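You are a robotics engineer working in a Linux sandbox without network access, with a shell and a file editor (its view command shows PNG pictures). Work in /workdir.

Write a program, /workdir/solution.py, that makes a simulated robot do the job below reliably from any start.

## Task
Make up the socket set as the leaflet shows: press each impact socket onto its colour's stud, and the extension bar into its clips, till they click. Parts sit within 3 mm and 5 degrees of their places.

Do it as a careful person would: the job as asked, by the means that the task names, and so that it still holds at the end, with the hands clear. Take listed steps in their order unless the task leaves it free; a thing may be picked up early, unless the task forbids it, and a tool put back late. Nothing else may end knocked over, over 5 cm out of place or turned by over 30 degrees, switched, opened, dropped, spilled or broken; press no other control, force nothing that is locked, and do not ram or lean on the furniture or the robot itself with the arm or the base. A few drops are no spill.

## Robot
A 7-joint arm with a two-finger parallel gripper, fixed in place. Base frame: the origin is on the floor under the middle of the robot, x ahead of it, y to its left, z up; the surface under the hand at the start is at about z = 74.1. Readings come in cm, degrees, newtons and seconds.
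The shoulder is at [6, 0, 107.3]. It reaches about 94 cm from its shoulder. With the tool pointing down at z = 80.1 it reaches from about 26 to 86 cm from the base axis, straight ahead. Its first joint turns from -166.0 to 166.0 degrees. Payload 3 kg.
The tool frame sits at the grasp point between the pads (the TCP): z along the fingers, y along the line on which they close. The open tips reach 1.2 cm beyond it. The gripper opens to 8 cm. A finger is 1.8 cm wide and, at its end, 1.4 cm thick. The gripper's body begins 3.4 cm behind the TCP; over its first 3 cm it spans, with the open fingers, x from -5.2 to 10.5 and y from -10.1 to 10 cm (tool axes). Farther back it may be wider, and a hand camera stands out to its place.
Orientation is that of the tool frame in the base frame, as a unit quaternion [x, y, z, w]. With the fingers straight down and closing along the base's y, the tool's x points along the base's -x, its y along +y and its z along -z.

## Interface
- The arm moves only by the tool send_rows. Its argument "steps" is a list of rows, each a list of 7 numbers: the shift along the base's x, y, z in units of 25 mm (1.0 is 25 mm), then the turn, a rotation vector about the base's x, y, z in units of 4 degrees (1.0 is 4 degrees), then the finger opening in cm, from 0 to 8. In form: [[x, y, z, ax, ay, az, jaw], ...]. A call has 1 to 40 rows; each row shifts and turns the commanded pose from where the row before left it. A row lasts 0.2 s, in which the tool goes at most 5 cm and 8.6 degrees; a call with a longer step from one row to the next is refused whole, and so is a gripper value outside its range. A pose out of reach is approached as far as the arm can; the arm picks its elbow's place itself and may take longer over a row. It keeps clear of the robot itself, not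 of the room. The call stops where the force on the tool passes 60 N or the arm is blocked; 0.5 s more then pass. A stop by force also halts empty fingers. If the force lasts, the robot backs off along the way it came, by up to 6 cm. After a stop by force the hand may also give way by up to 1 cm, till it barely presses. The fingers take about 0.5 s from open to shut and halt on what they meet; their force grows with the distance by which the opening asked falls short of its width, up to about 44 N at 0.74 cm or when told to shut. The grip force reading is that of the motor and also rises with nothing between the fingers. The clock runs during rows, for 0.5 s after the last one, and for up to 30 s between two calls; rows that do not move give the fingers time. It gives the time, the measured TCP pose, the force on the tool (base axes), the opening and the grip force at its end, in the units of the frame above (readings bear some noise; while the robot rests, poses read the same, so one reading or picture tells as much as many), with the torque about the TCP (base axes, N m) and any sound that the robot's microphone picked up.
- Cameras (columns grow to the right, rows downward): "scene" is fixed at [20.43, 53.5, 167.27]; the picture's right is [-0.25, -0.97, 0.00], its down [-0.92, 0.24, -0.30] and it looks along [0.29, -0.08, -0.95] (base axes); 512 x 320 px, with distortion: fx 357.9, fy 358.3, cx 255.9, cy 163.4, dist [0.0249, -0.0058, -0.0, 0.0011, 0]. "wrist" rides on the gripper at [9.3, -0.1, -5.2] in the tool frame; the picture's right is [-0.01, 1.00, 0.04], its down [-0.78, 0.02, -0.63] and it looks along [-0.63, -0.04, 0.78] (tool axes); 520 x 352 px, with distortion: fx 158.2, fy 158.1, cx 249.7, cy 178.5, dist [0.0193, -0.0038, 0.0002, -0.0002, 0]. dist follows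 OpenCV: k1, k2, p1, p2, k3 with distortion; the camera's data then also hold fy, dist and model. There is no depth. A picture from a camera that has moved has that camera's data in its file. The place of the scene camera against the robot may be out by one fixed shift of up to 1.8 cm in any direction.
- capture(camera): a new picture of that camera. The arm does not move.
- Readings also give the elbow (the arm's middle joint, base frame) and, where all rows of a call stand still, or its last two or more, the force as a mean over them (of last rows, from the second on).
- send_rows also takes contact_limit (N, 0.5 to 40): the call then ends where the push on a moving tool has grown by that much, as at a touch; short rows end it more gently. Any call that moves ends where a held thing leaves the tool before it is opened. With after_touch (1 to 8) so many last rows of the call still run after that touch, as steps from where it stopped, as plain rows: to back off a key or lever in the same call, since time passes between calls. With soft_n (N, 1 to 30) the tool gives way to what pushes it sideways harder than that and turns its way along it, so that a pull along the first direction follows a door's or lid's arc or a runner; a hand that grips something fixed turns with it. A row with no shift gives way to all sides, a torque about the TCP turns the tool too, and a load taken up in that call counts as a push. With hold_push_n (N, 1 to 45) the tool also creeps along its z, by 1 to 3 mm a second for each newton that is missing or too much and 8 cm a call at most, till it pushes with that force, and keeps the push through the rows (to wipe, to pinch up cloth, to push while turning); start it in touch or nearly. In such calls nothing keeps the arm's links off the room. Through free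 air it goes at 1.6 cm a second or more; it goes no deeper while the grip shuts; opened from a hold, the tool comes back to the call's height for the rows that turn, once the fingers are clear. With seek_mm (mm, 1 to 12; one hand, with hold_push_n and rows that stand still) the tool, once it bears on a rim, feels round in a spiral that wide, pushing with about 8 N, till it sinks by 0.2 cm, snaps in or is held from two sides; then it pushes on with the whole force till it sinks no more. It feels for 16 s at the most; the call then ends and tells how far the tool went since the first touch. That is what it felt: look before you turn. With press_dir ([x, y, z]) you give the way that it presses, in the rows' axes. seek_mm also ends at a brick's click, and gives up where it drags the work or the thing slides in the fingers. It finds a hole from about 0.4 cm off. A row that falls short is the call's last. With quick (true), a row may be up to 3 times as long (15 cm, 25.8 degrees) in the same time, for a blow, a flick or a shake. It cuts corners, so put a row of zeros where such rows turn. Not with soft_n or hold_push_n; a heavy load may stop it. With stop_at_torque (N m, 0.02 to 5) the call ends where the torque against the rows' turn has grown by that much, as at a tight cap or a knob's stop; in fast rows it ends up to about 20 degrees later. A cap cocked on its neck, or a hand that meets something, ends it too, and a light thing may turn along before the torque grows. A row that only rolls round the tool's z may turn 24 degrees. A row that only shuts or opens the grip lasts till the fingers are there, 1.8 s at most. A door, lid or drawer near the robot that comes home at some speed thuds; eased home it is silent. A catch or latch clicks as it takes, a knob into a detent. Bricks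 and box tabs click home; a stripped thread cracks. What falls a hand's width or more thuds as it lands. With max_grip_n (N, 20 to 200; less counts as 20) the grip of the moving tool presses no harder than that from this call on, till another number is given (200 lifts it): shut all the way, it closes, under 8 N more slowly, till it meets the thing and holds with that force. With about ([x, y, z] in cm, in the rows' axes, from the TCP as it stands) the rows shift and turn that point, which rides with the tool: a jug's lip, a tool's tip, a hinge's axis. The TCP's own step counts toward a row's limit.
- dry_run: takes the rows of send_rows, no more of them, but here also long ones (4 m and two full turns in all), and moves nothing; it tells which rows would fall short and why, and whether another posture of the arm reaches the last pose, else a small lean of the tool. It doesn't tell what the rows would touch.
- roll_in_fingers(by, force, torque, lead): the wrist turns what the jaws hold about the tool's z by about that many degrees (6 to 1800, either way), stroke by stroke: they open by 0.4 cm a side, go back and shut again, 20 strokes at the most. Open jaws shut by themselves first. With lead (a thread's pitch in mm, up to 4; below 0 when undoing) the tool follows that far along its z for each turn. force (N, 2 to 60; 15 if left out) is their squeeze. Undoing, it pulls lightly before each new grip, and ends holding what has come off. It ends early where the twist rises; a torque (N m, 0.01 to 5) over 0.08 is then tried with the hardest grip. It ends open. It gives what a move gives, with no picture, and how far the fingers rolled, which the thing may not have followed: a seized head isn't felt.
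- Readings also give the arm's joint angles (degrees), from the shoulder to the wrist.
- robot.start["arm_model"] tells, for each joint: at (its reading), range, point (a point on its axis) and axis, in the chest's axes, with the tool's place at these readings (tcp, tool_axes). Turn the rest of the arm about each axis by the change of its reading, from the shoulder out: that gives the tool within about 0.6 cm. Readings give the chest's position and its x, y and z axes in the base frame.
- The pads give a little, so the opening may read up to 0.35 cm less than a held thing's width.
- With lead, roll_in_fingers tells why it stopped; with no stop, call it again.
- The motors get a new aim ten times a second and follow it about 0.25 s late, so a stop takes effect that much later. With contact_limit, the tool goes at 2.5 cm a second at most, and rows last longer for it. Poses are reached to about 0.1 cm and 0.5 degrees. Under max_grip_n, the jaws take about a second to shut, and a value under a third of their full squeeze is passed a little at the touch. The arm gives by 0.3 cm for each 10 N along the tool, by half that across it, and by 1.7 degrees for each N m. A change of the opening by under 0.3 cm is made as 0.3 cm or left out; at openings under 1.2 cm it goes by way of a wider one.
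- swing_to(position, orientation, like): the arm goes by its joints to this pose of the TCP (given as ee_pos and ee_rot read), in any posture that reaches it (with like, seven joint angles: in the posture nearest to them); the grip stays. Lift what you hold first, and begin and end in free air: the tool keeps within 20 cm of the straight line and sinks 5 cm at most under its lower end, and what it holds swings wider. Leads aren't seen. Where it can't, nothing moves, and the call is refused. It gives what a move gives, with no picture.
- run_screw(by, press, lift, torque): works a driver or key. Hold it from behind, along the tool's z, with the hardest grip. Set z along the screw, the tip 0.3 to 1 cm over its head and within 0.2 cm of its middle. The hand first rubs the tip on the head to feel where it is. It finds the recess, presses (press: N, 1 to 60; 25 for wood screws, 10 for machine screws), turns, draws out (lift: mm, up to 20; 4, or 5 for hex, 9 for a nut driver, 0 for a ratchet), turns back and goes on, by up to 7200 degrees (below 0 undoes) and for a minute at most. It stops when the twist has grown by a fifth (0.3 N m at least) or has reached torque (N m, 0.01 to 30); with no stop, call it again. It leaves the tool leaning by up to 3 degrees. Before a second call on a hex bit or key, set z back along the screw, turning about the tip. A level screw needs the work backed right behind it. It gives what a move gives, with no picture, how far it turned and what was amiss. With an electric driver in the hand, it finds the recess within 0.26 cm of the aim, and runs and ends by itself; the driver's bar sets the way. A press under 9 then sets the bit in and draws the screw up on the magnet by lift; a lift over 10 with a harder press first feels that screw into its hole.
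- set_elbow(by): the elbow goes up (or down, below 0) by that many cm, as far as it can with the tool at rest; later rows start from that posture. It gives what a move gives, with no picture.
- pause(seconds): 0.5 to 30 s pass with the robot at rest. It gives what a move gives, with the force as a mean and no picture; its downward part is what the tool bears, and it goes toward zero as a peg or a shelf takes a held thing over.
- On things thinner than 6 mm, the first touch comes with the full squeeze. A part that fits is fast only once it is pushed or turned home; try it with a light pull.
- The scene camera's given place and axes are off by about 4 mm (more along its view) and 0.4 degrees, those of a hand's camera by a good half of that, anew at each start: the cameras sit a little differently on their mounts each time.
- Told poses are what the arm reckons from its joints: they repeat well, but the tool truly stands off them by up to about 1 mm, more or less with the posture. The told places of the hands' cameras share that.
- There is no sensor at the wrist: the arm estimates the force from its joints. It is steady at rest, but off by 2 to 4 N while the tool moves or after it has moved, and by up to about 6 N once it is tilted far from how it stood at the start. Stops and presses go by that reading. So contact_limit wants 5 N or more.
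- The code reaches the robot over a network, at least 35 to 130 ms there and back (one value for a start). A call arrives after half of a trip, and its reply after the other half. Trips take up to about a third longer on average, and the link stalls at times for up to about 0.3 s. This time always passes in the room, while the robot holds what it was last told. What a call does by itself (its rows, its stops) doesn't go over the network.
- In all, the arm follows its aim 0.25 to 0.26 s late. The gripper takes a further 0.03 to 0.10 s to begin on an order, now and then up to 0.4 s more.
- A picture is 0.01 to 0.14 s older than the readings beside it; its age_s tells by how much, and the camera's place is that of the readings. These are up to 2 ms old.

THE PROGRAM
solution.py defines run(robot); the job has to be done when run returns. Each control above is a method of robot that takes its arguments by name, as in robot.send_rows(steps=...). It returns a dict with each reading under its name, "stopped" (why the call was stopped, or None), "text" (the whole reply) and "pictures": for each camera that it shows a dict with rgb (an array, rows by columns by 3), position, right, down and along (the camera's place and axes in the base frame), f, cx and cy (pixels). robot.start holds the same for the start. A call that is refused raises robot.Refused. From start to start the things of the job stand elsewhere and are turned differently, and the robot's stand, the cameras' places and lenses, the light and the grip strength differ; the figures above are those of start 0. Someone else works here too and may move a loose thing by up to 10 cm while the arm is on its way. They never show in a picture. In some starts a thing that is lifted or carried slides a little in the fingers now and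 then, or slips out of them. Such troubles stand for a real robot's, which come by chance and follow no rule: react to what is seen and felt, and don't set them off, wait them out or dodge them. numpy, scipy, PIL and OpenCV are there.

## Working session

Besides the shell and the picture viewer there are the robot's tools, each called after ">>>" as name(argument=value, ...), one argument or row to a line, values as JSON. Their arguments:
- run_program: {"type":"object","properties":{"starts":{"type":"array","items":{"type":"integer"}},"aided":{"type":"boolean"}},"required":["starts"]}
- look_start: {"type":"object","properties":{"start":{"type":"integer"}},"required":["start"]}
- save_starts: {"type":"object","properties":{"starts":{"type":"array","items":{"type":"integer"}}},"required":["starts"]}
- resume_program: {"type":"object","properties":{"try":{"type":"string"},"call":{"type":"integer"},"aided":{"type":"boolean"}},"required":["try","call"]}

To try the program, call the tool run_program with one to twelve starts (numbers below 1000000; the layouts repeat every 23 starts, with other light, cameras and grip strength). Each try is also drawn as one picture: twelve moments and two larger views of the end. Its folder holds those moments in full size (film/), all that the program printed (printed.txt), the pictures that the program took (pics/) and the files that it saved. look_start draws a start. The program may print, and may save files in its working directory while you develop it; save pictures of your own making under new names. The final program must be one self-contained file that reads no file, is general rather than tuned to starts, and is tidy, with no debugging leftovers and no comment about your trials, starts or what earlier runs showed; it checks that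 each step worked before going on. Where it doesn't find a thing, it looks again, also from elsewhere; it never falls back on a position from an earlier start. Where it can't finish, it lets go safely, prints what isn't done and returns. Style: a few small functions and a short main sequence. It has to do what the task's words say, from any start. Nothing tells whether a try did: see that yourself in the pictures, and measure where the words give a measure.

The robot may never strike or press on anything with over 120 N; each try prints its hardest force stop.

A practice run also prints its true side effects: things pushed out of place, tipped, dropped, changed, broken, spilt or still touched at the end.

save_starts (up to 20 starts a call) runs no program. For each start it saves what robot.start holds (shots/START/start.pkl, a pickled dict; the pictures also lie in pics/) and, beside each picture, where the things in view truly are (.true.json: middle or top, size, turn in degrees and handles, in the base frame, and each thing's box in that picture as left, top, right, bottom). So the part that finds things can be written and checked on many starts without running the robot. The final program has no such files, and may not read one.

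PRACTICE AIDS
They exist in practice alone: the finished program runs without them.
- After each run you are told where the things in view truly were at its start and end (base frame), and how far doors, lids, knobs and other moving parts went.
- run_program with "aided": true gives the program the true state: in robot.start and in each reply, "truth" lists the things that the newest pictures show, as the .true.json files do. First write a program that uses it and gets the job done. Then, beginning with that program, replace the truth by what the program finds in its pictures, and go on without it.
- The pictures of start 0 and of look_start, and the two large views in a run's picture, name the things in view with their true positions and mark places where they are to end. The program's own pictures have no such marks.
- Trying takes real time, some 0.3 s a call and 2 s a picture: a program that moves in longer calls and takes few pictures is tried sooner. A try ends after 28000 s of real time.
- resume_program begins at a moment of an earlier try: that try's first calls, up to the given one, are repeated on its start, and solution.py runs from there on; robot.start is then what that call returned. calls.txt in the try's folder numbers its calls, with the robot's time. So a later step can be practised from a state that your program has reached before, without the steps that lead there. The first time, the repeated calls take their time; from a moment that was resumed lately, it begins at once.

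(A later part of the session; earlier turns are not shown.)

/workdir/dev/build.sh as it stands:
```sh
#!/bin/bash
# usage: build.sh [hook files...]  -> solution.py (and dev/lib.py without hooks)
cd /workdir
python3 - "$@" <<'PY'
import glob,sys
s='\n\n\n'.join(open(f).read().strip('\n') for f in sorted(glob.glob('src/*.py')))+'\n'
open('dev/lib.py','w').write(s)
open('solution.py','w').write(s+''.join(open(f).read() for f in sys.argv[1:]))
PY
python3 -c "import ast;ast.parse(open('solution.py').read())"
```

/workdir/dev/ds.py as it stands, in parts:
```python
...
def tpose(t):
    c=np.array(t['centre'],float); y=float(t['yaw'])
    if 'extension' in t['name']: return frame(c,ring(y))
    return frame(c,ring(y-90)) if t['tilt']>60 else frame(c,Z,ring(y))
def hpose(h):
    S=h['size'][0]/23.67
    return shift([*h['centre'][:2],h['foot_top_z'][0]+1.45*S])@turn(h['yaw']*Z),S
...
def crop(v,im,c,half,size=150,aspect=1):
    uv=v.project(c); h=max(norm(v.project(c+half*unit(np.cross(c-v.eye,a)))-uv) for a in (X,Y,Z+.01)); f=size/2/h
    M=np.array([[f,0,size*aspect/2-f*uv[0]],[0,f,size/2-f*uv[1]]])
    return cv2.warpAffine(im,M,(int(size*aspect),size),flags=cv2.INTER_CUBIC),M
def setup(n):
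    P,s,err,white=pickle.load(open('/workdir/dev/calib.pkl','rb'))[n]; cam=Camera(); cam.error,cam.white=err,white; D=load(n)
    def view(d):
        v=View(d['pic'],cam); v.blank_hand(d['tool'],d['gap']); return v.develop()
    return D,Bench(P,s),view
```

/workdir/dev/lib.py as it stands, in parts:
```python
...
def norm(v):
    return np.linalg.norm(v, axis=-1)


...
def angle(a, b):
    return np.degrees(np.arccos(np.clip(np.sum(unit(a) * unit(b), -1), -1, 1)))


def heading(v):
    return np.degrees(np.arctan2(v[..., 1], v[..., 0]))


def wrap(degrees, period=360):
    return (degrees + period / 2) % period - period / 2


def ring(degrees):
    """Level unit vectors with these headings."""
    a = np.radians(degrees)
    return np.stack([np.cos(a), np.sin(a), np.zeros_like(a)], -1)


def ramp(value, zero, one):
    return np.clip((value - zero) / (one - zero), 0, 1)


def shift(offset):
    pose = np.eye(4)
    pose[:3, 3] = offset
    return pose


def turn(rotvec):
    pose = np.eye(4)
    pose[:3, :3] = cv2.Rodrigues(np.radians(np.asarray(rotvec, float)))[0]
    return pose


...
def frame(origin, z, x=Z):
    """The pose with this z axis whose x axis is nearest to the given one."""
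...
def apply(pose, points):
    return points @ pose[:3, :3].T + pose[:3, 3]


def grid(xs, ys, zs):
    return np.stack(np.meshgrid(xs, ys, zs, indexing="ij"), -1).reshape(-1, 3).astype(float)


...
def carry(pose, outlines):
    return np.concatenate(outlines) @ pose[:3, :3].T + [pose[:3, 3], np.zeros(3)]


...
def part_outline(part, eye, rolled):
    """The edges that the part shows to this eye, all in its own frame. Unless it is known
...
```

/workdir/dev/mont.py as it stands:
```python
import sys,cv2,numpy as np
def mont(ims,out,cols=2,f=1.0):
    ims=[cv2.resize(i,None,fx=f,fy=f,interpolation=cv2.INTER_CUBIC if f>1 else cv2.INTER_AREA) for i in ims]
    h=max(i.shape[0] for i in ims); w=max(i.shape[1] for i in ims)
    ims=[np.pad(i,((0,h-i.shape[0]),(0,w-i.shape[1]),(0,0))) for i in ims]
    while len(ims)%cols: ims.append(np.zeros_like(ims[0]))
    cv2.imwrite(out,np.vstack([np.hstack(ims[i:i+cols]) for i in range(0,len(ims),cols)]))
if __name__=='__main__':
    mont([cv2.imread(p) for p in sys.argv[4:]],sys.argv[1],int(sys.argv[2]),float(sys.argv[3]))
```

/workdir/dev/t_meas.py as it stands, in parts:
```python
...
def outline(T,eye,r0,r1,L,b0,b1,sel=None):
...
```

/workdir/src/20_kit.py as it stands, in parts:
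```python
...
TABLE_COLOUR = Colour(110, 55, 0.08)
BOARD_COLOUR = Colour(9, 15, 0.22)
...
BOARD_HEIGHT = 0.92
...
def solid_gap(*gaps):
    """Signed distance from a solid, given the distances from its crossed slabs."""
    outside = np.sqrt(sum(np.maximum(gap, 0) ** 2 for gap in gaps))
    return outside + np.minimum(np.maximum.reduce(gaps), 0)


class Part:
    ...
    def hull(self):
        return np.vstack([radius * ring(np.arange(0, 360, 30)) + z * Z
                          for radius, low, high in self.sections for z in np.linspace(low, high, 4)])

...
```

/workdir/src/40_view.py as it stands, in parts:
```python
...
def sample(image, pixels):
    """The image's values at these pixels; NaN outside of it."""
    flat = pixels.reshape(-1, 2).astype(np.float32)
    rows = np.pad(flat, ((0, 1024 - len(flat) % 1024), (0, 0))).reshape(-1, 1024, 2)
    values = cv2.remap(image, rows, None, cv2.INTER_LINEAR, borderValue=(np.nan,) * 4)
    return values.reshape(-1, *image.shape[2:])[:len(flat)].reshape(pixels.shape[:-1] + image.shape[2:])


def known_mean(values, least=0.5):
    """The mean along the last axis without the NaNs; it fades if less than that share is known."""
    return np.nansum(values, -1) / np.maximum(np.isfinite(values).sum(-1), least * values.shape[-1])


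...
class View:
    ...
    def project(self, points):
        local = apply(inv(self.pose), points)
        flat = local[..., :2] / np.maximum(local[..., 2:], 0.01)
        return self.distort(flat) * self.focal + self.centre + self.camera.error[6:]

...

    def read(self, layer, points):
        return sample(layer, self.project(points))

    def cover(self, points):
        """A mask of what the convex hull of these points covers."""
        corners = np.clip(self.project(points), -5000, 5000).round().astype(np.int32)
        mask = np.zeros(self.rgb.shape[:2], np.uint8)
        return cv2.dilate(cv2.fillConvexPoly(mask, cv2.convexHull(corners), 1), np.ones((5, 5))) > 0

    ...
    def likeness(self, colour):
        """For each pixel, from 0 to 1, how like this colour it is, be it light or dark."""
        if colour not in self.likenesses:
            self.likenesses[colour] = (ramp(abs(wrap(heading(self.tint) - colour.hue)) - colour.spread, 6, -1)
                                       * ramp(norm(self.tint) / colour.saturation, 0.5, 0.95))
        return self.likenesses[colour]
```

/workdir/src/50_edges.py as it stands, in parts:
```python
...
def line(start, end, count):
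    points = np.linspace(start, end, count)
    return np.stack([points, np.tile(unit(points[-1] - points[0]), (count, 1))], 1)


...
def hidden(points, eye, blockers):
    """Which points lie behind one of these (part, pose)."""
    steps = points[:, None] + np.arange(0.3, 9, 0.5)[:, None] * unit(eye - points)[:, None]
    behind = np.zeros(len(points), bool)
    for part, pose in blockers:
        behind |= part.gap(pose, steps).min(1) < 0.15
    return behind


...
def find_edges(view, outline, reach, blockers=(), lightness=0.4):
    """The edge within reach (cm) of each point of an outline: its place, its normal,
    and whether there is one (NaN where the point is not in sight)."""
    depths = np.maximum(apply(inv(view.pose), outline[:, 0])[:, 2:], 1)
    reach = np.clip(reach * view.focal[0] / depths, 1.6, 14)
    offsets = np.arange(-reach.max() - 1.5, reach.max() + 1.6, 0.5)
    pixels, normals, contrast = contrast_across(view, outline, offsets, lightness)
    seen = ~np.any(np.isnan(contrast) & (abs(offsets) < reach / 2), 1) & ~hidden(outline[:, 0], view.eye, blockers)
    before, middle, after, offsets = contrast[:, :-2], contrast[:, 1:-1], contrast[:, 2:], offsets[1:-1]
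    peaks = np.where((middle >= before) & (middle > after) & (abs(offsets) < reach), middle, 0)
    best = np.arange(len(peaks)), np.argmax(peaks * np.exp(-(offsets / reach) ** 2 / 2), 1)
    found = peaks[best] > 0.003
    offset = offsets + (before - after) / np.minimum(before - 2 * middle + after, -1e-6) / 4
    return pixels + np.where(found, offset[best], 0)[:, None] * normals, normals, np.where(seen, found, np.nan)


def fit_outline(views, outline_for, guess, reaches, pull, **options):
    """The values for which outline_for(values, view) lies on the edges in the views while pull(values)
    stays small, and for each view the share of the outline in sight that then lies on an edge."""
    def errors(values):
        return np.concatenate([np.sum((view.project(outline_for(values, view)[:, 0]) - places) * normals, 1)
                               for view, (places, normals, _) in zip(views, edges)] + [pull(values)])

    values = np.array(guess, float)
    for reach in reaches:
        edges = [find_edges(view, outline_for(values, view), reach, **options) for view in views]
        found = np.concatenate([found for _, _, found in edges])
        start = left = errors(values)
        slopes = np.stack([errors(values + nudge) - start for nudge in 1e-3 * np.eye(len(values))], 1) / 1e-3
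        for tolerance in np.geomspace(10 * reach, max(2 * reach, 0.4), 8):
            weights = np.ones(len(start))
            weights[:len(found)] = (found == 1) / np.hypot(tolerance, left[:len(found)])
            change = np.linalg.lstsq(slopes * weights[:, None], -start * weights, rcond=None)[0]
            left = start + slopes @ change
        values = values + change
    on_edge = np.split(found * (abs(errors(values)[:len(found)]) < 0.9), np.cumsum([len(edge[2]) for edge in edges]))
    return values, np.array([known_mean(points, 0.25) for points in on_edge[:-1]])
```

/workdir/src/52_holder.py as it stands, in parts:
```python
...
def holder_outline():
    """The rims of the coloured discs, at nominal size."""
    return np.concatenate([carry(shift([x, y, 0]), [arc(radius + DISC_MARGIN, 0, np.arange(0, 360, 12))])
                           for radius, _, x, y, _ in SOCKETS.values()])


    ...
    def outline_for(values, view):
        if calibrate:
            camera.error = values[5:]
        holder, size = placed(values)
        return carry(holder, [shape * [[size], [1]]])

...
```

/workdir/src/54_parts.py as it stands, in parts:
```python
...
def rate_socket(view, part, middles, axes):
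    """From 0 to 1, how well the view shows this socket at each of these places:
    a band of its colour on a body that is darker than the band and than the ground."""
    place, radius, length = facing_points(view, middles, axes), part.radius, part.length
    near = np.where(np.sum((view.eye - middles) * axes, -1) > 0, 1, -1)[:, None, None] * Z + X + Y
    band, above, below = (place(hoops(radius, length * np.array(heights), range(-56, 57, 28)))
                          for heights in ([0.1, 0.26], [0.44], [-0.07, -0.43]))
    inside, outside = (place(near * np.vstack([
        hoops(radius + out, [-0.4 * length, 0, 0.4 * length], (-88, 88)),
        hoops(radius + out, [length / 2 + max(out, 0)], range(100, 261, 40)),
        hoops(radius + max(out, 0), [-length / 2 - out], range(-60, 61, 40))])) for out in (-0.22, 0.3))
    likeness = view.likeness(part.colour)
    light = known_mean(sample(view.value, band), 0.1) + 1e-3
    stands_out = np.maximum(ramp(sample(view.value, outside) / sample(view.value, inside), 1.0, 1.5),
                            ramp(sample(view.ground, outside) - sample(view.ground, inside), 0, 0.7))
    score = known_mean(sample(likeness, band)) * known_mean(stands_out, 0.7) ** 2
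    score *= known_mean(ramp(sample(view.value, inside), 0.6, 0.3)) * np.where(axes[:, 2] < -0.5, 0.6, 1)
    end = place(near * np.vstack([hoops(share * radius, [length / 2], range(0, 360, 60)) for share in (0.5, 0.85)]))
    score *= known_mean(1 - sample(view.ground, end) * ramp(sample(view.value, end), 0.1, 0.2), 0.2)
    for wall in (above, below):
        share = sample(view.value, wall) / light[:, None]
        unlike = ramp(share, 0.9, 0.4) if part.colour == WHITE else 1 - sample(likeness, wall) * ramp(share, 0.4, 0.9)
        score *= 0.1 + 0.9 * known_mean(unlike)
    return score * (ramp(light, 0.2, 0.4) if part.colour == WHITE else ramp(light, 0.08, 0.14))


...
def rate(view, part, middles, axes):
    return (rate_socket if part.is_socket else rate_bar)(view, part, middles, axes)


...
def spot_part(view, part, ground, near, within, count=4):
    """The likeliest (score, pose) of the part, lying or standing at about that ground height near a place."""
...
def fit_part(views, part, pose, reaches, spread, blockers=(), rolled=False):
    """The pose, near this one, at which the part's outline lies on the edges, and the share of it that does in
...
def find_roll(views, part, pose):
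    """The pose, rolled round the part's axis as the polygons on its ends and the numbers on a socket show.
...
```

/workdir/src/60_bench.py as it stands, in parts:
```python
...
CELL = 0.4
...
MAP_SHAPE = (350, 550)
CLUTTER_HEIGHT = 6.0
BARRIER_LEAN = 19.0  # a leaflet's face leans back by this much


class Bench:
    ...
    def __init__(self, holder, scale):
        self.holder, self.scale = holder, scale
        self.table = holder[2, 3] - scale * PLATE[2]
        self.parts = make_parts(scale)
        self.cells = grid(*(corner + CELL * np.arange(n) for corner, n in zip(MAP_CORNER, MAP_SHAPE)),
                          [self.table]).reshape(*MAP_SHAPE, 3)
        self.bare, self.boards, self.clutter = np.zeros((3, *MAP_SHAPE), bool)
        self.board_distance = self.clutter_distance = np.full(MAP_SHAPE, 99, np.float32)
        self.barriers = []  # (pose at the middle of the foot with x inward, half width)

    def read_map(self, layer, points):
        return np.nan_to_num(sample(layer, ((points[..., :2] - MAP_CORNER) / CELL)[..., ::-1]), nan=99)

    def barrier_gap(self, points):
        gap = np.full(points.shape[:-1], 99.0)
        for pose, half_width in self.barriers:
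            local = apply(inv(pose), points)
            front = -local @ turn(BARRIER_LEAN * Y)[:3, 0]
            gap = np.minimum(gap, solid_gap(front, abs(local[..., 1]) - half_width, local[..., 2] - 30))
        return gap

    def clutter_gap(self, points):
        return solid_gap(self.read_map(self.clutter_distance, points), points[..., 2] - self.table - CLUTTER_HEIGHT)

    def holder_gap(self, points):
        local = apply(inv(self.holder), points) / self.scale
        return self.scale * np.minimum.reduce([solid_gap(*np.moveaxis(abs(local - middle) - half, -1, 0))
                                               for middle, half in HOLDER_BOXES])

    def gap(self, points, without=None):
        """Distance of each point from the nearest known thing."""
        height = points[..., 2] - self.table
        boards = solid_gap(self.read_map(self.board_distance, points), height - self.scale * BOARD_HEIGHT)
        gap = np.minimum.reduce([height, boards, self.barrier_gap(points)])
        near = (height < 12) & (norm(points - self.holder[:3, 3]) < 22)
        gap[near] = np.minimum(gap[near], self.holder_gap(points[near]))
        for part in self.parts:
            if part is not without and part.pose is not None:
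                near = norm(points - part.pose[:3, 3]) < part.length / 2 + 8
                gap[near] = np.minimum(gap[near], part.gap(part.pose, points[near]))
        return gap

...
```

View /workdir/v/a.png

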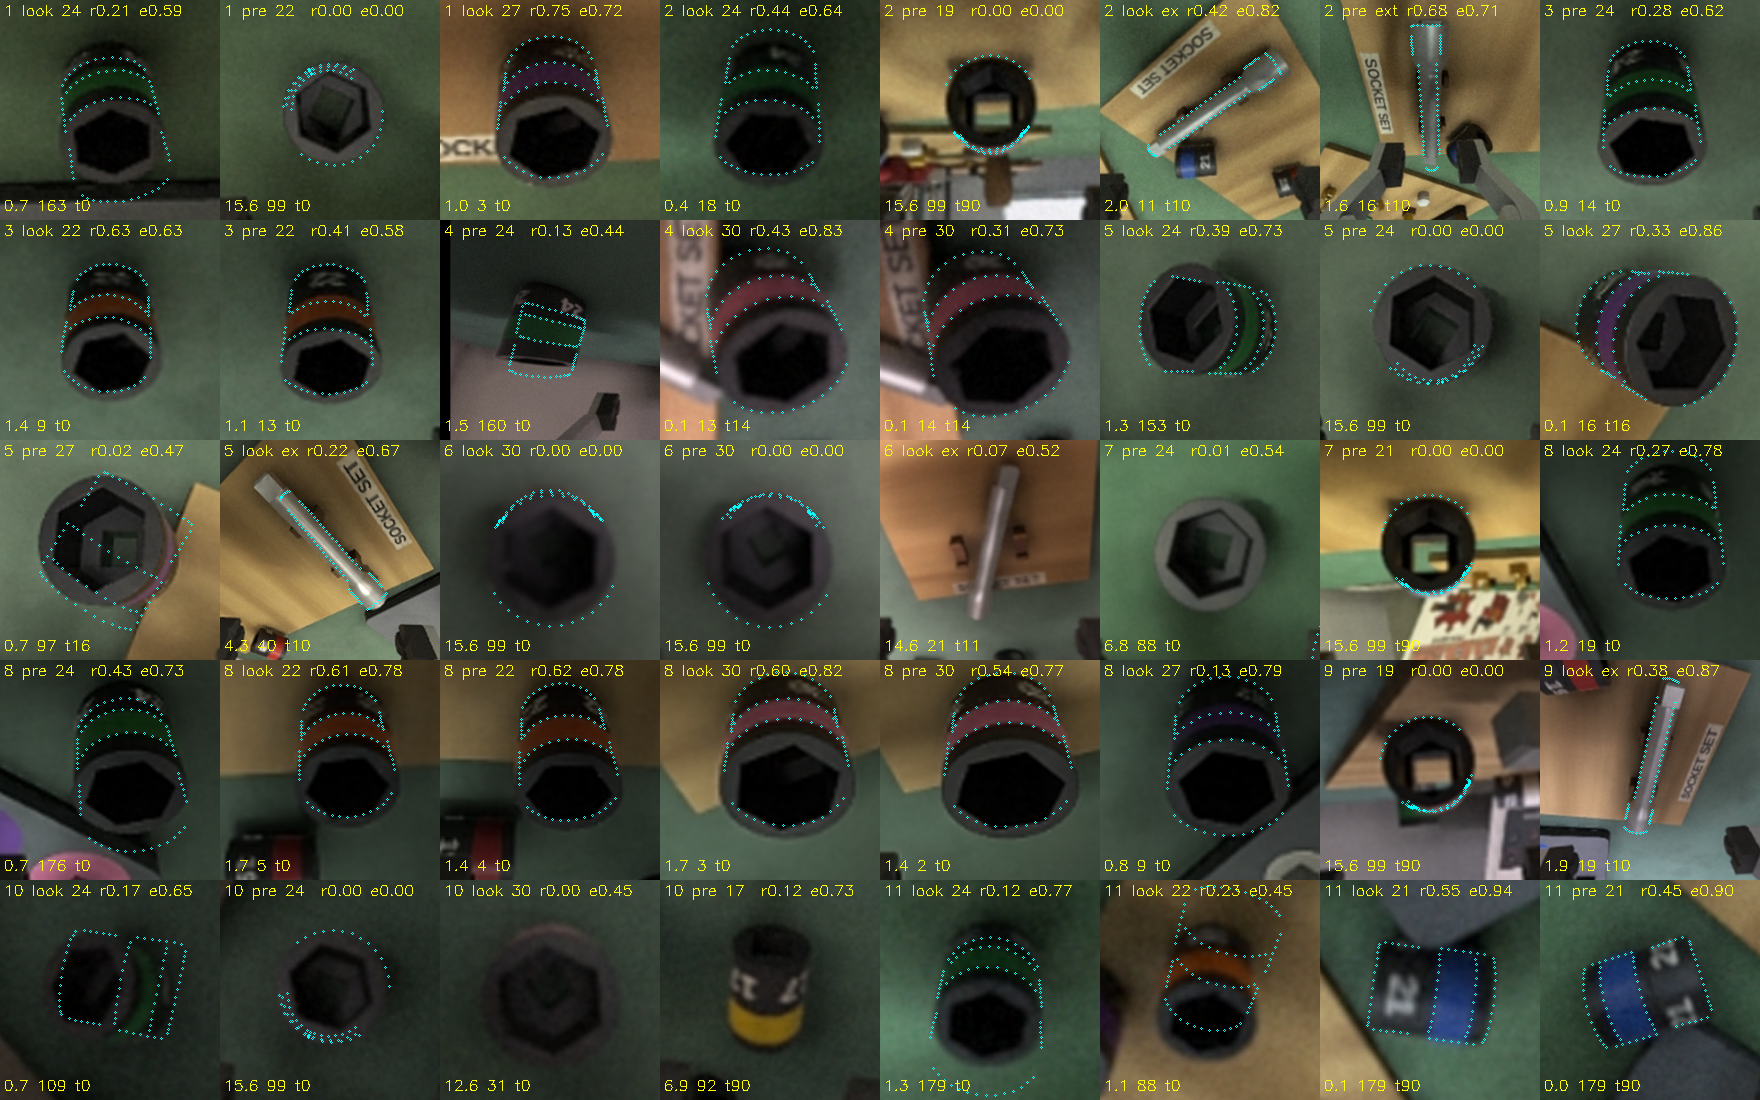

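```bash
cd /workdir && python3 - <<'EOF'
s=open('/workdir/src/54_parts.py').read()
s=s.replace("""    score *= known_mean(1 - sample(view.ground, end) * ramp(sample(view.value, end), 0.1, 0.2), 0.2)
""","""    as_light = sample(view.value, end) / (known_mean(sample(view.value, outside), 0.1)[:, None] + 1e-3)
    score *= known_mean(1 - sample(view.ground, end) * ramp(as_light, 0.5, 0.8), 0.2)
""")
s+='''

def measure_part(views, part, pose, blockers=(), reach=0.5):
    """The part's exact pose near this one, and the share of its outline that each view bears out."""
    spread = [1, 1, 0.2, 20 if abs(pose[2, 2]) < 0.7 else 4, 4, 10]
    pose, _ = fit_part(views, part, pose, (reach, 0.7 * reach, 0.25), spread, blockers)
    return fit_part(views, part, find_roll(views, part, pose), (0.25, 0.15), spread, blockers, rolled=True)
'''
open('/workdir/src/54_parts.py','w').write(s)
EOF
dev/build.sh; cd dev; cat >> ds.py <<'EOF'
def show(v,rgb,p,P,c=None,txt='',size=200):
    im,M=crop(v,np.ascontiguousarray(rgb[...,::-1]),P[:3,3] if c is None else c,p.length/2+1.8,size)
    im=(255*(im/255)**0.75).astype(np.uint8)
    for q in v.project(carry(P,[part_outline(p,apply(inv(P),v.eye),True)])[:,0])@M[:,:2].T+M[:,2]:
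        if abs(q).max()<1e4: cv2.circle(im,tuple(q.round().astype(int)),1,(255,255,0))
    for i,t in enumerate(txt.split('\n')): cv2.putText(im,t,(3,14+i*(size-20)),0,.45,(0,255,255))
    return im
EOF
cat > t5.py <<'EOF'
from ds import *
from multiprocessing import Pool
def one(n):
    D,b,view=setup(n); R=[]
    for p in b.parts:
        for d in D:
            if d['tag'] in('look '+p.name,'pre '+p.name):
                v=view(d); t=d['all'][p.name]; T=tpose(t)
                if min(angle(T[:3,2],v.eye-T[:3,3]),angle(-T[:3,2],v.eye-T[:3,3]))<25: continue
                L=spot_part(v,p,b.table+(0.45 if p.is_socket else 1),T[:3,3],14,4); C=[]
                for s,P in L:
                    P,e=measure_part([v],p,P); s2=rate(v,p,P[None,:3,3],P[None,:3,2])[0]; C.append((s2*e[0]**3,s,s2,e[0],P))
                if not C: C=[(0,0,0,0,shift(9*X)@T)]
                C.sort(key=lambda c:-c[0]); q,s,s2,e,P=C[0]; false=max([0]+[c[0] for c in C if norm((c[4]-T)[:3,3])>3])
                a=angle(P[:3,2],T[:3,2]); roll=wrap(heading((inv(T)@P)[:3,0]),90); tl=t['tilt']
                bad=norm((P-T)[:3,3])>0.7 or (a>8 and not (a>174 and tl>80) and abs(a-min(tl,abs(90-tl)))>4) or q<0.06 or (p.is_socket and tl==0 and abs(roll)>6) or (not p.is_socket and abs(abs(roll)-10)>6)
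                R.append((n,d['tag'],q,s2,e,(P-T)[:3,3],a,tl,roll,false,show(v,d['pic']['rgb'],p,P,T[:3,3],'%d %s r%.2f e%.2f\n%.1f a%.0f t%d roll%.0f'%(n,d['tag'][:7],s2,e,norm((P-T)[:3,3]),a,tl,roll)) if bad else None))
    return R
if __name__=='__main__':
    R=sum(Pool(2).map(one,range(23)),[])
    for k in ('24','22','30','27','17','15','21','19','ex'):
            r=[x for x in R if ' '+k in x[1]]
            print(k,'q',np.percentile([x[2] for x in r],(0,10,50)),'edge',np.percentile([x[4] for x in r],(0,10,50)),'dz',np.percentile([x[5][2] for x in r],(10,50,90)),'dxy',np.percentile([norm(x[5][:2]) for x in r],(50,90)),'roll',np.percentile([x[8] for x in r],(10,50,90)).round(),'false %.2f'%max(x[9] for x in r))
    ims=[x[-1] for x in R if x[-1] is not None]
    print(len(ims),len(R)); mont(ims[:45],'/workdir/v/a.png',9)
EOF
rm -f ../v/a.png; OMP_NUM_THREADS=1 python3 t5.py
```

```text
24 q [0.01 0.23 0.42] edge [0.51 0.81 0.89] dz [-0.13  0.02  0.13] dxy [0.14 0.2 ] roll [-2. -0.  1.] false 0.01
22 q [0.16 0.19 0.4 ] edge [0.76 0.81 0.88] dz [-0.21 -0.08 -0.01] dxy [0.08 0.15] roll [-1.  0.  1.] false 0.08
30 q [0.01 0.31 0.49] edge [0.4  0.83 0.88] dz [-0.11 -0.02  0.06] dxy [0.11 0.18] roll [-1. -0.  1.] false 0.01
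27 q [0.3  0.34 0.45] edge [0.82 0.88 0.93] dz [-0.12 -0.01  0.06] dxy [0.09 0.18] roll [-1. -0.  0.] false 0.00
17 q [0.16 0.25 0.41] edge [0.73 0.78 0.91] dz [-0.18 -0.09  0.02] dxy [0.08 0.18] roll [-5.  0.  4.] false 0.03
15 q [0.04 0.15 0.49] edge [0.59 0.73 0.91] dz [-0.19 -0.07  0.05] dxy [0.08 0.2 ] roll [-2.  1.  5.] false 0.02
21 q [0.09 0.32 0.49] edge [0.72 0.81 0.91] dz [-0.25 -0.07  0.04] dxy [0.08 0.2 ] roll [-4. -1.  1.] false 0.01
19 q [0.05 0.27 0.52] edge [0.55 0.76 0.92] dz [-0.15 -0.04  0.12] dxy [0.08 0.2 ] roll [-4.  0.  3.] false 0.01
ex q [0.01 0.17 0.32] edge [0.53 0.68 0.91] dz [-0.26 -0.1   0.01] dxy [0.11 0.49] roll [-7.  0. 10.] false 0.05
40 385
```

View /workdir/v/a.png

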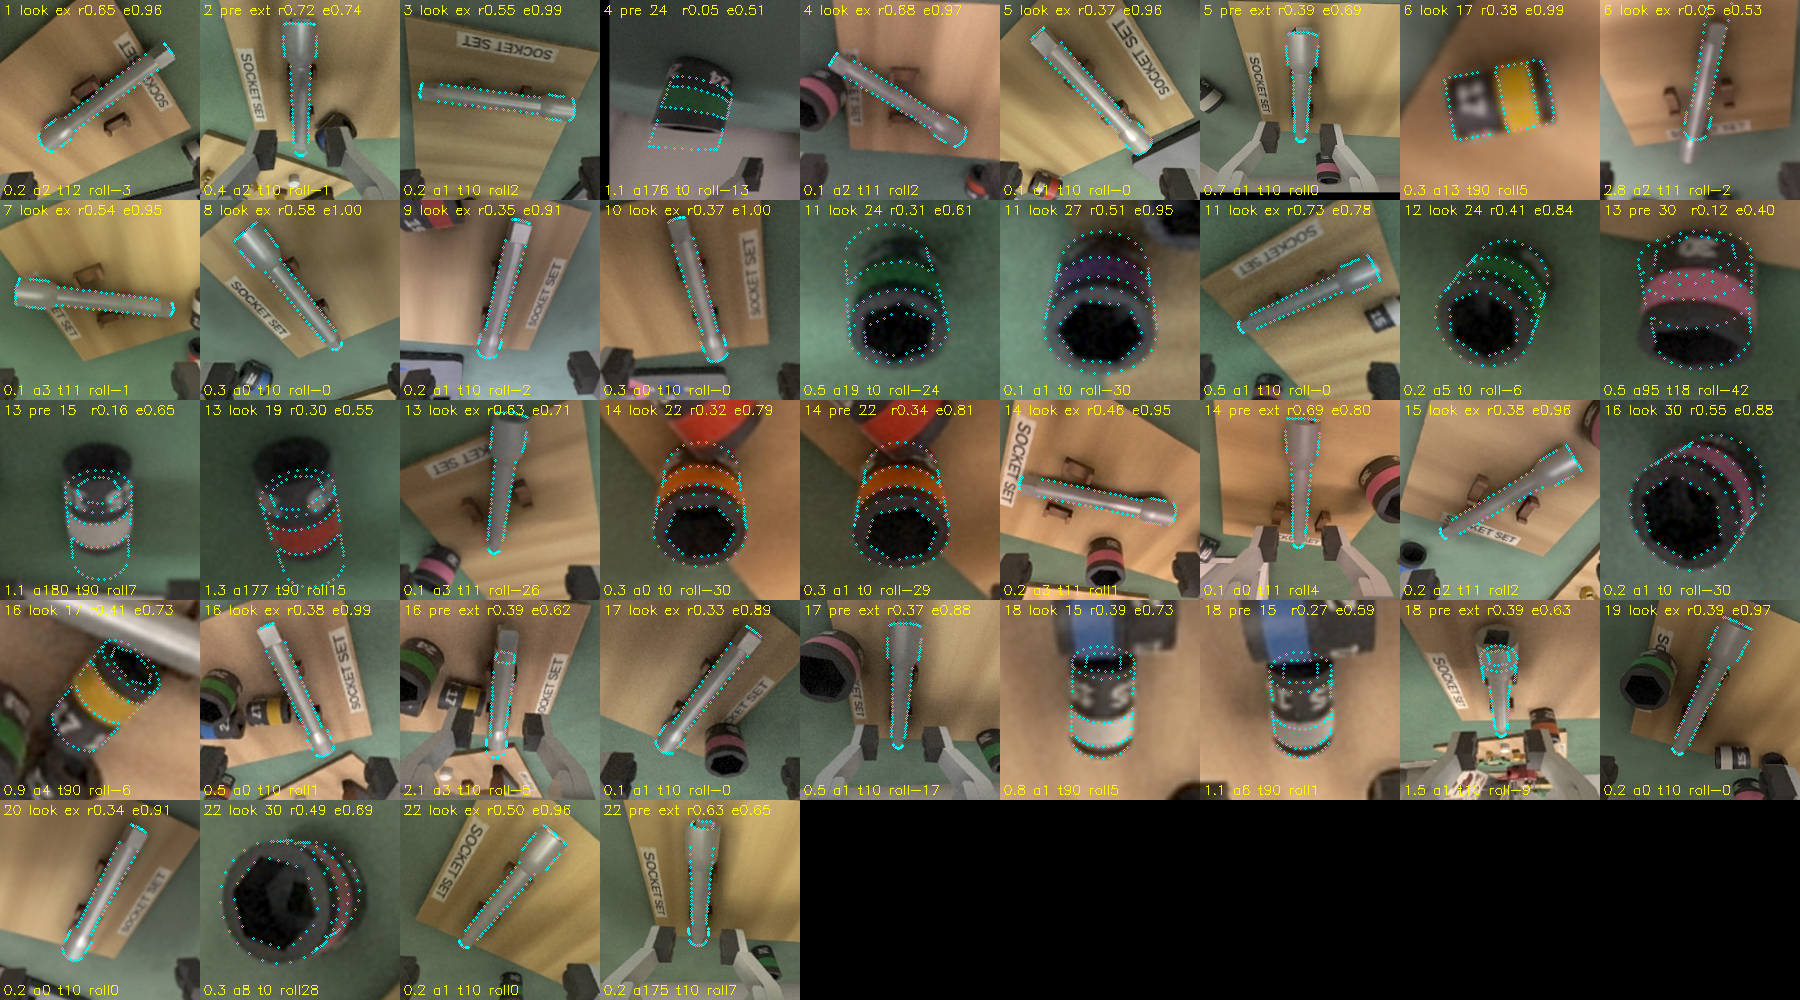

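```bash
cd /workdir
cd dev; rm -f ../v/a.png; python3 - <<'EOF'
from ds import *
ims=[]
for n in (0,2,4,6,8,9,12,13):
    D,b,view=setup(n); vs=[view(d) for d in D[:6]]
    T=np.array([v.read(v.likeness(TABLE_COLOUR),b.cells) for v in vs]); W=np.array([v.read(v.likeness(BOARD_COLOUR),b.cells+0.9*Z) for v in vs])
    cnt=np.isfinite(T).sum(0)
    im=np.dstack([0.3*(cnt>0),0.5*np.nan_to_num(T).max(0)+0.5*np.nansum(T,0)/np.maximum(cnt,1),0.5*np.nan_to_num(W).max(0)+0.5*np.nansum(W,0)/np.maximum(cnt,1)])
    ims.append((255*im[::-1,::-1]).astype(np.uint8)[:320,20:490])
mont(ims,'/workdir/v/a.png',4)
EOF
```

```text
(no output)
```

View /workdir/v/a.png

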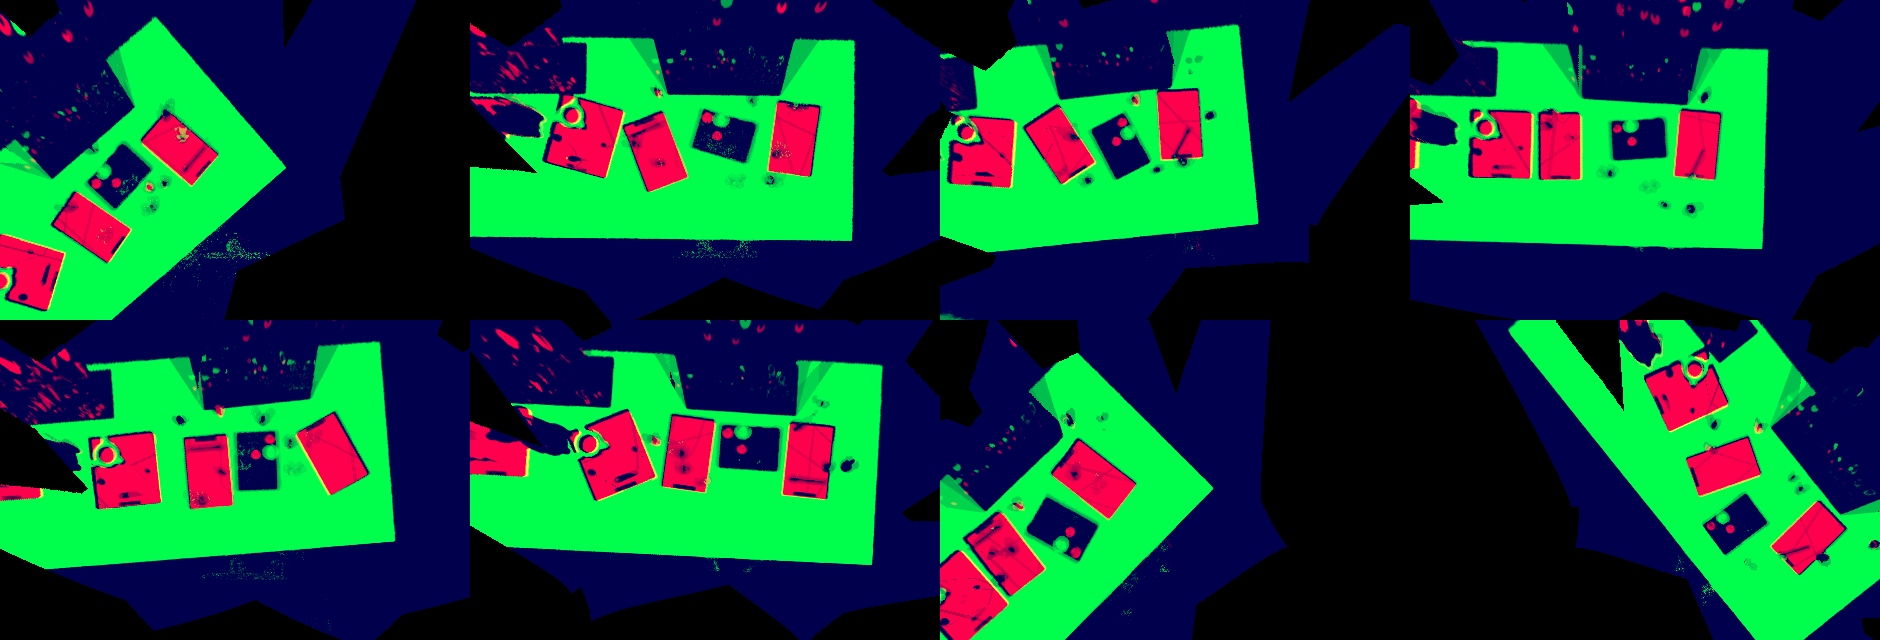

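```bash
cd /workdir && python3 - <<'EOF'
s=open('/workdir/src/50_edges.py').read()
s=s.replace(".min(1) < 0.15",".min(1) < -0.08")
s=s.replace('''    depths = np.maximum(apply(inv(view.pose), outline[:, 0])[:, 2:], 1)
    reach = np.clip(reach * view.focal[0] / depths, 1.6, 14)
''','''    reach = np.clip(reach * view.zoom(outline[:, :1]), 1.6, 14)
''')
s=s.replace('''    on_edge = np.split(found * (abs(errors(values)[:len(found)]) < 0.9), np.cumsum([len(edge[2]) for edge in edges]))
    return values, np.array([known_mean(points, 0.25) for points in on_edge[:-1]])
''','''    zooms = [view.zoom(outline_for(values, view)[:, 0]) for view in views]
    on_edge = found * (abs(errors(values)[:len(found)]) < np.maximum(0.9, 0.06 * np.concatenate(zooms)))
    on_edge = np.split(on_edge, np.cumsum([len(zoom) for zoom in zooms])[:-1])
    return values, np.array([known_mean(points, 0.25) for points in on_edge])
''')
open('/workdir/src/50_edges.py','w').write(s)
s=open('/workdir/src/40_view.py').read()
s=s.replace('''    def read(self, layer''','''    def zoom(self, points):
        """Pixels to a cm at these points."""
        return self.focal[0] / np.maximum(apply(inv(self.pose), points)[..., 2], 1)

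    def read(self, layer''')
open('/workdir/src/40_view.py','w').write(s)
s=open('/workdir/src/52_holder.py').read()
s+='''

def track_holder(view, pose, scale, seated, blockers, reach=0.5):
    """The holder's pose near this one, and the share of its discs and seated sockets that the view bears out."""
    shape = [holder_outline() * [[scale], [1]]]
    shape += [carry(part.seat, [part_outline(part, apply(inv(pose @ part.seat), view.eye), False)[::2]])
              for part in seated]

    def placed(values):
        return pose @ shift([*values[:2], 0]) @ turn(values[2] * Z)

    values, on_edge = fit_outline([view], lambda values, _: carry(placed(values), shape), np.zeros(3),
                                  np.geomspace(reach, 0.15, 5), lambda values: values / [0.5, 0.5, 3],
                                  blockers=blockers + [(part, pose @ part.seat) for part in seated])
    return placed(values), on_edge[0]
'''
open('/workdir/src/52_holder.py','w').write(s)
s=open('/workdir/src/60_bench.py').read()
s=s.replace("CLUTTER_HEIGHT = 6.0\nBARRIER_LEAN = 19.0  # a leaflet's face leans back by this much\n",'''CLUTTER_LAYERS = ((1.7, 2.4), (3.6, 7.0))  # clutter seen at the first height is taken to reach the second
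LEAFLET_LEAN = 19.5
Barrier = namedtuple("Barrier", "pose half_width lean height")  # the pose is at its foot, with x inward


def opened(mask, radius):
    """The mask without its parts that are narrower than twice this radius."""
    return distance_to(distance_to(~mask) > radius) <= radius


def distance_to(mask):
    return np.minimum(CELL * cv2.distanceTransform(np.uint8(~mask), cv2.DIST_L2, cv2.DIST_MASK_PRECISE), 99)


def straight_runs(points):
    """Yields a pose in the middle of each long straight run among these level points, with y along it."""
    normals = ring(np.arange(0, 180, 0.5))
    while len(points) > 40:
        bins = np.round(points @ normals.T / 0.8).astype(int) + 200
        votes = np.array([np.bincount(column, minlength=400) for column in bins.T])
        best, offset = np.unravel_index(votes.argmax(), votes.shape)
        if votes.max() < 35:
            return
        pose = frame(np.median(points[bins[:, best] == offset], 0), Z, normals[best])
        points = points[abs(bins[:, best] - offset) > 2]
        yield pose
''')
s=s.replace('''        self.bare, self.boards, self.clutter = np.zeros((3, *MAP_SHAPE), bool)
        self.board_distance = self.clutter_distance = np.full(MAP_SHAPE, 99, np.float32)
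        self.barriers = []  # (pose at the middle of the foot with x inward, half width)
''','''        self.bare = np.zeros(MAP_SHAPE, bool)
        self.board_distance = distance_to(self.bare)
        self.barriers, self.clutter = [], []

    def placed(self, without=None):
        return [(part, part.pose) for part in self.parts if part is not without and part.pose is not None]

    def chart(self, views):
        """Map the bare table, the boards on it, and the leaflets and walls round it."""
        green, wood = (np.fmax.reduce([view.read(view.likeness(colour), self.cells + height * Z) for view in views])
                       for colour, height in ((TABLE_COLOUR, 0), (BOARD_COLOUR, self.scale * BOARD_HEIGHT)))
        boards = opened(~opened(~opened(wood > 0.6, 0.5), 2.5), 4)
        self.board_distance = distance_to(boards) - distance_to(~boards)
        self.bare = opened(green > 0.6, 0.5) & ~boards
        low = self.bare | (self.board_distance < 1) | (self.holder_gap(self.cells) < 1)
        regions, _ = ndimage.label(low)
        low = regions == np.argmax(np.bincount(regions[low]))
        tall = opened(np.isfinite(green) & ~low, 4)
        border = tall & (distance_to(low) < 1.2 * CELL)
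        self.barriers = [barrier for pose in straight_runs(self.cells[border])
                         if (barrier := self.barrier_at(pose, low, views))]

    def barrier_at(self, pose, low, views):
        """The wall or leaflet whose foot is this border of the low ground, if all views are in front of it."""
        along = np.arange(-60, 60, 0.2)[:, None] * Y
        if apply(inv(pose), views[0].eye)[0] > 0:
            pose = pose @ turn(180 * Z)
        before, behind = (self.read_map(np.float32(low), apply(pose, along + x * X)) < 0.5 for x in (-1, 1))
        runs, count = ndimage.label(ndimage.binary_closing(behind, np.ones(15)))
        if not count or max(apply(inv(pose), eye)[0] for eye in [view.eye for view in views] + [np.zeros(3)]) > -3:
            return None
        foot = along[runs == 1 + np.argmax(np.bincount(runs[~before], minlength=count + 1)[1:])]
        pose, half_width = pose @ shift(foot.mean(0)), np.ptp(foot[:, 1]) / 2
        if np.sum(apply(inv(pose), self.cells[self.bare & low])[:, 0] > 3) * CELL ** 2 < 60:
            return Barrier(pose, 200, 0, 200)
        edge = line(-half_width * Y, half_width * Y, 60)
        (depth, yaw), _ = fit_outline(views, lambda v, _: carry(pose @ shift(v[0] * X) @ turn(v[1] * Z), [edge]),
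                                      np.zeros(2), (0.8, 0.5, 0.3), lambda values: values)
        return Barrier(pose @ shift(depth * X) @ turn(yaw * Z), half_width, LEAFLET_LEAN, 29) if half_width > 6 else None

    def chart_clutter(self, views, middle):
        """Map what these close views show round a place that is neither flat ground nor a known thing."""
        self.clutter = []
        for height, top in CLUTTER_LAYERS:
            unknown = norm((self.cells - middle)[..., :2]) < 14
            unknown[unknown] = self.gap(self.cells[unknown] + height * Z) > 0.5
            points, flat = self.cells[unknown] + height * Z, []
            for view in views:
                usual = cv2.medianBlur(np.uint8(100 * np.nan_to_num(view.value, nan=0.4).clip(0, 2.5)), 51) / 100
                layer = np.maximum(view.ground * (view.value > 0.62 * usual), view.value > 0.9 * usual)
                flat.append(np.where(hidden(points, view.eye, self.placed()) | hidden_beyond(points, view.eye, self.placed()),
                                     np.nan, view.read(layer, points)))
            unknown[unknown] = np.fmax.reduce(flat) < 0.5
            self.clutter.append((distance_to(ndimage.binary_opening(unknown, np.ones((2, 2)))) - CELL, top))
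''')
s=s.replace('''        for pose, half_width in self.barriers:
            local = apply(inv(pose), points)
            front = -local @ turn(BARRIER_LEAN * Y)[:3, 0]
            gap = np.minimum(gap, solid_gap(front, abs(local[..., 1]) - half_width, local[..., 2] - 30))
''','''        for pose, half_width, slope, height in self.barriers:
            local = apply(inv(pose), points)
            front = -local @ turn(slope * Y)[:3, 0]
            gap = np.minimum(gap, solid_gap(front, abs(local[..., 1]) - half_width, local[..., 2] - height))
''')
s=s.replace('''        return solid_gap(self.read_map(self.clutter_distance, points), points[..., 2] - self.table - CLUTTER_HEIGHT)
''','''        gap = np.full(points.shape[:-1], 99.0)
        for distance, top in self.clutter:
            gap = np.minimum(gap, solid_gap(self.read_map(distance, points), points[..., 2] - self.table - top))
        return gap
''')
s=s.replace('''        for part in self.parts:
            if part is not without and part.pose is not None:
                near = norm(points - part.pose[:3, 3]) < part.length / 2 + 8
                gap[near] = np.minimum(gap[near], part.gap(part.pose, points[near]))
''','''        for part, pose in self.placed(without):
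            near = norm(points - pose[:3, 3]) < part.length / 2 + 8
            gap[near] = np.minimum(gap[near], part.gap(pose, points[near]))
''')
s=s.replace('''                flat.append(np.where(hidden(points, view.eye, self.placed()) | hidden_beyond(points, view.eye, self.placed()),
                                     np.nan, view.read(layer, points)))
''','''                for part, pose in self.placed():
                    layer[view.cover(apply(pose, part.hull()))] = np.nan
                flat.append(view.read(layer, points))
''')
open('/workdir/src/60_bench.py','w').write(s)
EOF
dev/build.sh; cd dev; cat > t6.py <<'EOF'
from ds import *
ims=[]
for n in range(23):
    D,b,view=setup(n); b.holder=hpose(D[0]['all']['socket holder'])[0]; vs=[view(d) for d in D[:6]]; t0=time.time(); b.chart(vs)
    t=min([t for d in D[:6] for t in d['truth'] if t['name']=='leaflet'],key=lambda t:norm(t['centre']-b.holder[:3,3])); nn=ring(t['yaw']+90.); F=frame(np.r_[t['centre'][:2],b.table]-nn*t['size'][1]/2,Z,nn)
    q=min(b.barriers,key=lambda q:norm((q.pose-F)[:3,3])); E=inv(F)@q.pose
    print(n,E[:2,3],'%.1f dw %.1f'%(heading(E[:3,0]),q.half_width-t['size'][0]/2),[(round(x.half_width),round(wrap(heading(x.pose[:3,0])-heading(nn)))) for x in b.barriers])
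    if n in (1,4,6,7,13,14,15,16,2,5,9,18):
        for p in b.parts: p.pose=tpose(D[-1]['all'][p.name])
        ds_=[d for d in D if d['tag'] in('look extension bar','pre extension bar')]; c=b.parts[-1].pose[:3,3]; cv=[view(d) for d in ds_]+[min(vs,key=lambda v:norm(v.eye-c))]
        b.chart_clutter(cv,c); a=np.arange(-14,14,0.09); P=(c*[1,1,0]+grid(a,a,[b.table+1.7])).reshape(len(a),-1,3)
        im=np.nan_to_num(cv[0].read(cv[0].rgb,P))[...,::-1].astype(np.uint8).copy()
        im[abs(b.read_map(b.clutter[0][0],P))<.05]=(255,255,0); im[abs(b.read_map(b.clutter[1][0],P))<.05]=(0,0,255); im[abs(b.read_map(b.board_distance,P))<.08]=(255,0,255); ims.append(im)
mont(ims,'/workdir/v/a.png',6)
EOF
rm -f ../v/a.png; python3 t6.py
```

```text
Traceback (most recent call last):
  File "/workdir/dev/t6.py", line 5, in <module>
    t=min([t for d in D[:6] for t in d['truth'] if t['name']=='leaflet'],key=lambda t:norm(t['centre']-b.holder[:3,3])); nn=ring(t['yaw']+90.); F=frame(np.r_[t['centre'][:2],b.table]-nn*t['size'][1]/2,Z,nn)
ValueError: min() iterable argument is empty
```

View /workdir/v/a.png

```text
The path /workdir/v/a.png does not exist. Please provide a valid path.
```

```bash
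cd /workdir/dev; sed -i "s/t=min(\[t for d in D\[:6\] for t in d\['truth'\] if/t=min([t for d in D+[shot(n)] for t in d['truth'] if/" t6.py; python3 t6.py
```

```text
0 [ 0.61 -0.2 ] -0.0 dw 0.0 [(200, -91), (22, 0), (200, 0)]
1 [ 0.42 -0.08] -0.5 dw -0.0 [(200, -91), (200, 0), (21, -1)]
2 [0.51 2.53] 0.2 dw 3.0 [(200, -90), (25, 0), (200, 0)]
3 [22.57 35.4 ] -0.0 dw 178.2 [(200, -90), (200, 0), (31, 0)]
4 [0.47 0.03] -0.6 dw 0.4 [(200, -92), (23, -1), (200, -1)]
5 [ 0.57 -0.5 ] 0.1 dw 0.4 [(200, -90), (200, 0), (20, 0)]
6 [ 0.42 -0.15] 0.6 dw -0.1 [(200, -88), (200, 2), (21, 1)]
7 [ 0.29 -0.31] -0.2 dw -0.2 [(200, -90), (200, 0), (20, 0)]
8 [ 0.43 -0.38] 0.1 dw 0.1 [(200, -92), (21, 0), (200, -2)]
9 [0.46 0.26] 0.4 dw 0.2 [(200, -90), (22, 0), (200, 1)]
10 [ 0.2  -0.19] -0.3 dw 0.1 [(200, -90), (200, 0), (20, 0)]
11 [ 20.81 -25.57] -1.0 dw 180.2 [(200, -91), (32, -1), (200, -1)]
12 [ 0.5  -0.36] -0.2 dw 0.5 [(200, -89), (22, 0), (200, 2)]
13 [ 0.38 -0.04] -0.4 dw -0.0 [(200, -90), (200, -1), (22, 0)]
14 [0.4  0.31] -0.2 dw 0.4 [(200, -91), (21, 0), (200, 0)]
15 [ 0.27 -0.29] 0.3 dw 0.3 [(200, -90), (21, 0), (200, 0)]
16 [ 0.57 -0.17] 0.3 dw 0.1 [(200, -90), (21, 0), (200, 0)]
17 [ 0.42 -0.3 ] 0.3 dw 0.2 [(200, -82), (21, 0)]
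18 [0.37 0.41] -0.5 dw 0.2 [(22, -1), (200, -91), (200, -1)]
19 [0.55 0.01] -0.2 dw 0.3 [(200, -91), (200, 0), (21, 0)]
20 [0.48 0.54] 0.4 dw 0.3 [(200, -96), (200, -6), (20, 0)]
21 [0.29 0.14] -0.4 dw 0.3 [(200, -91), (23, 0), (200, -1)]
22 [ 0.52 -0.11] -0.4 dw 0.3 [(200, -92), (21, 0), (200, -2)]
```

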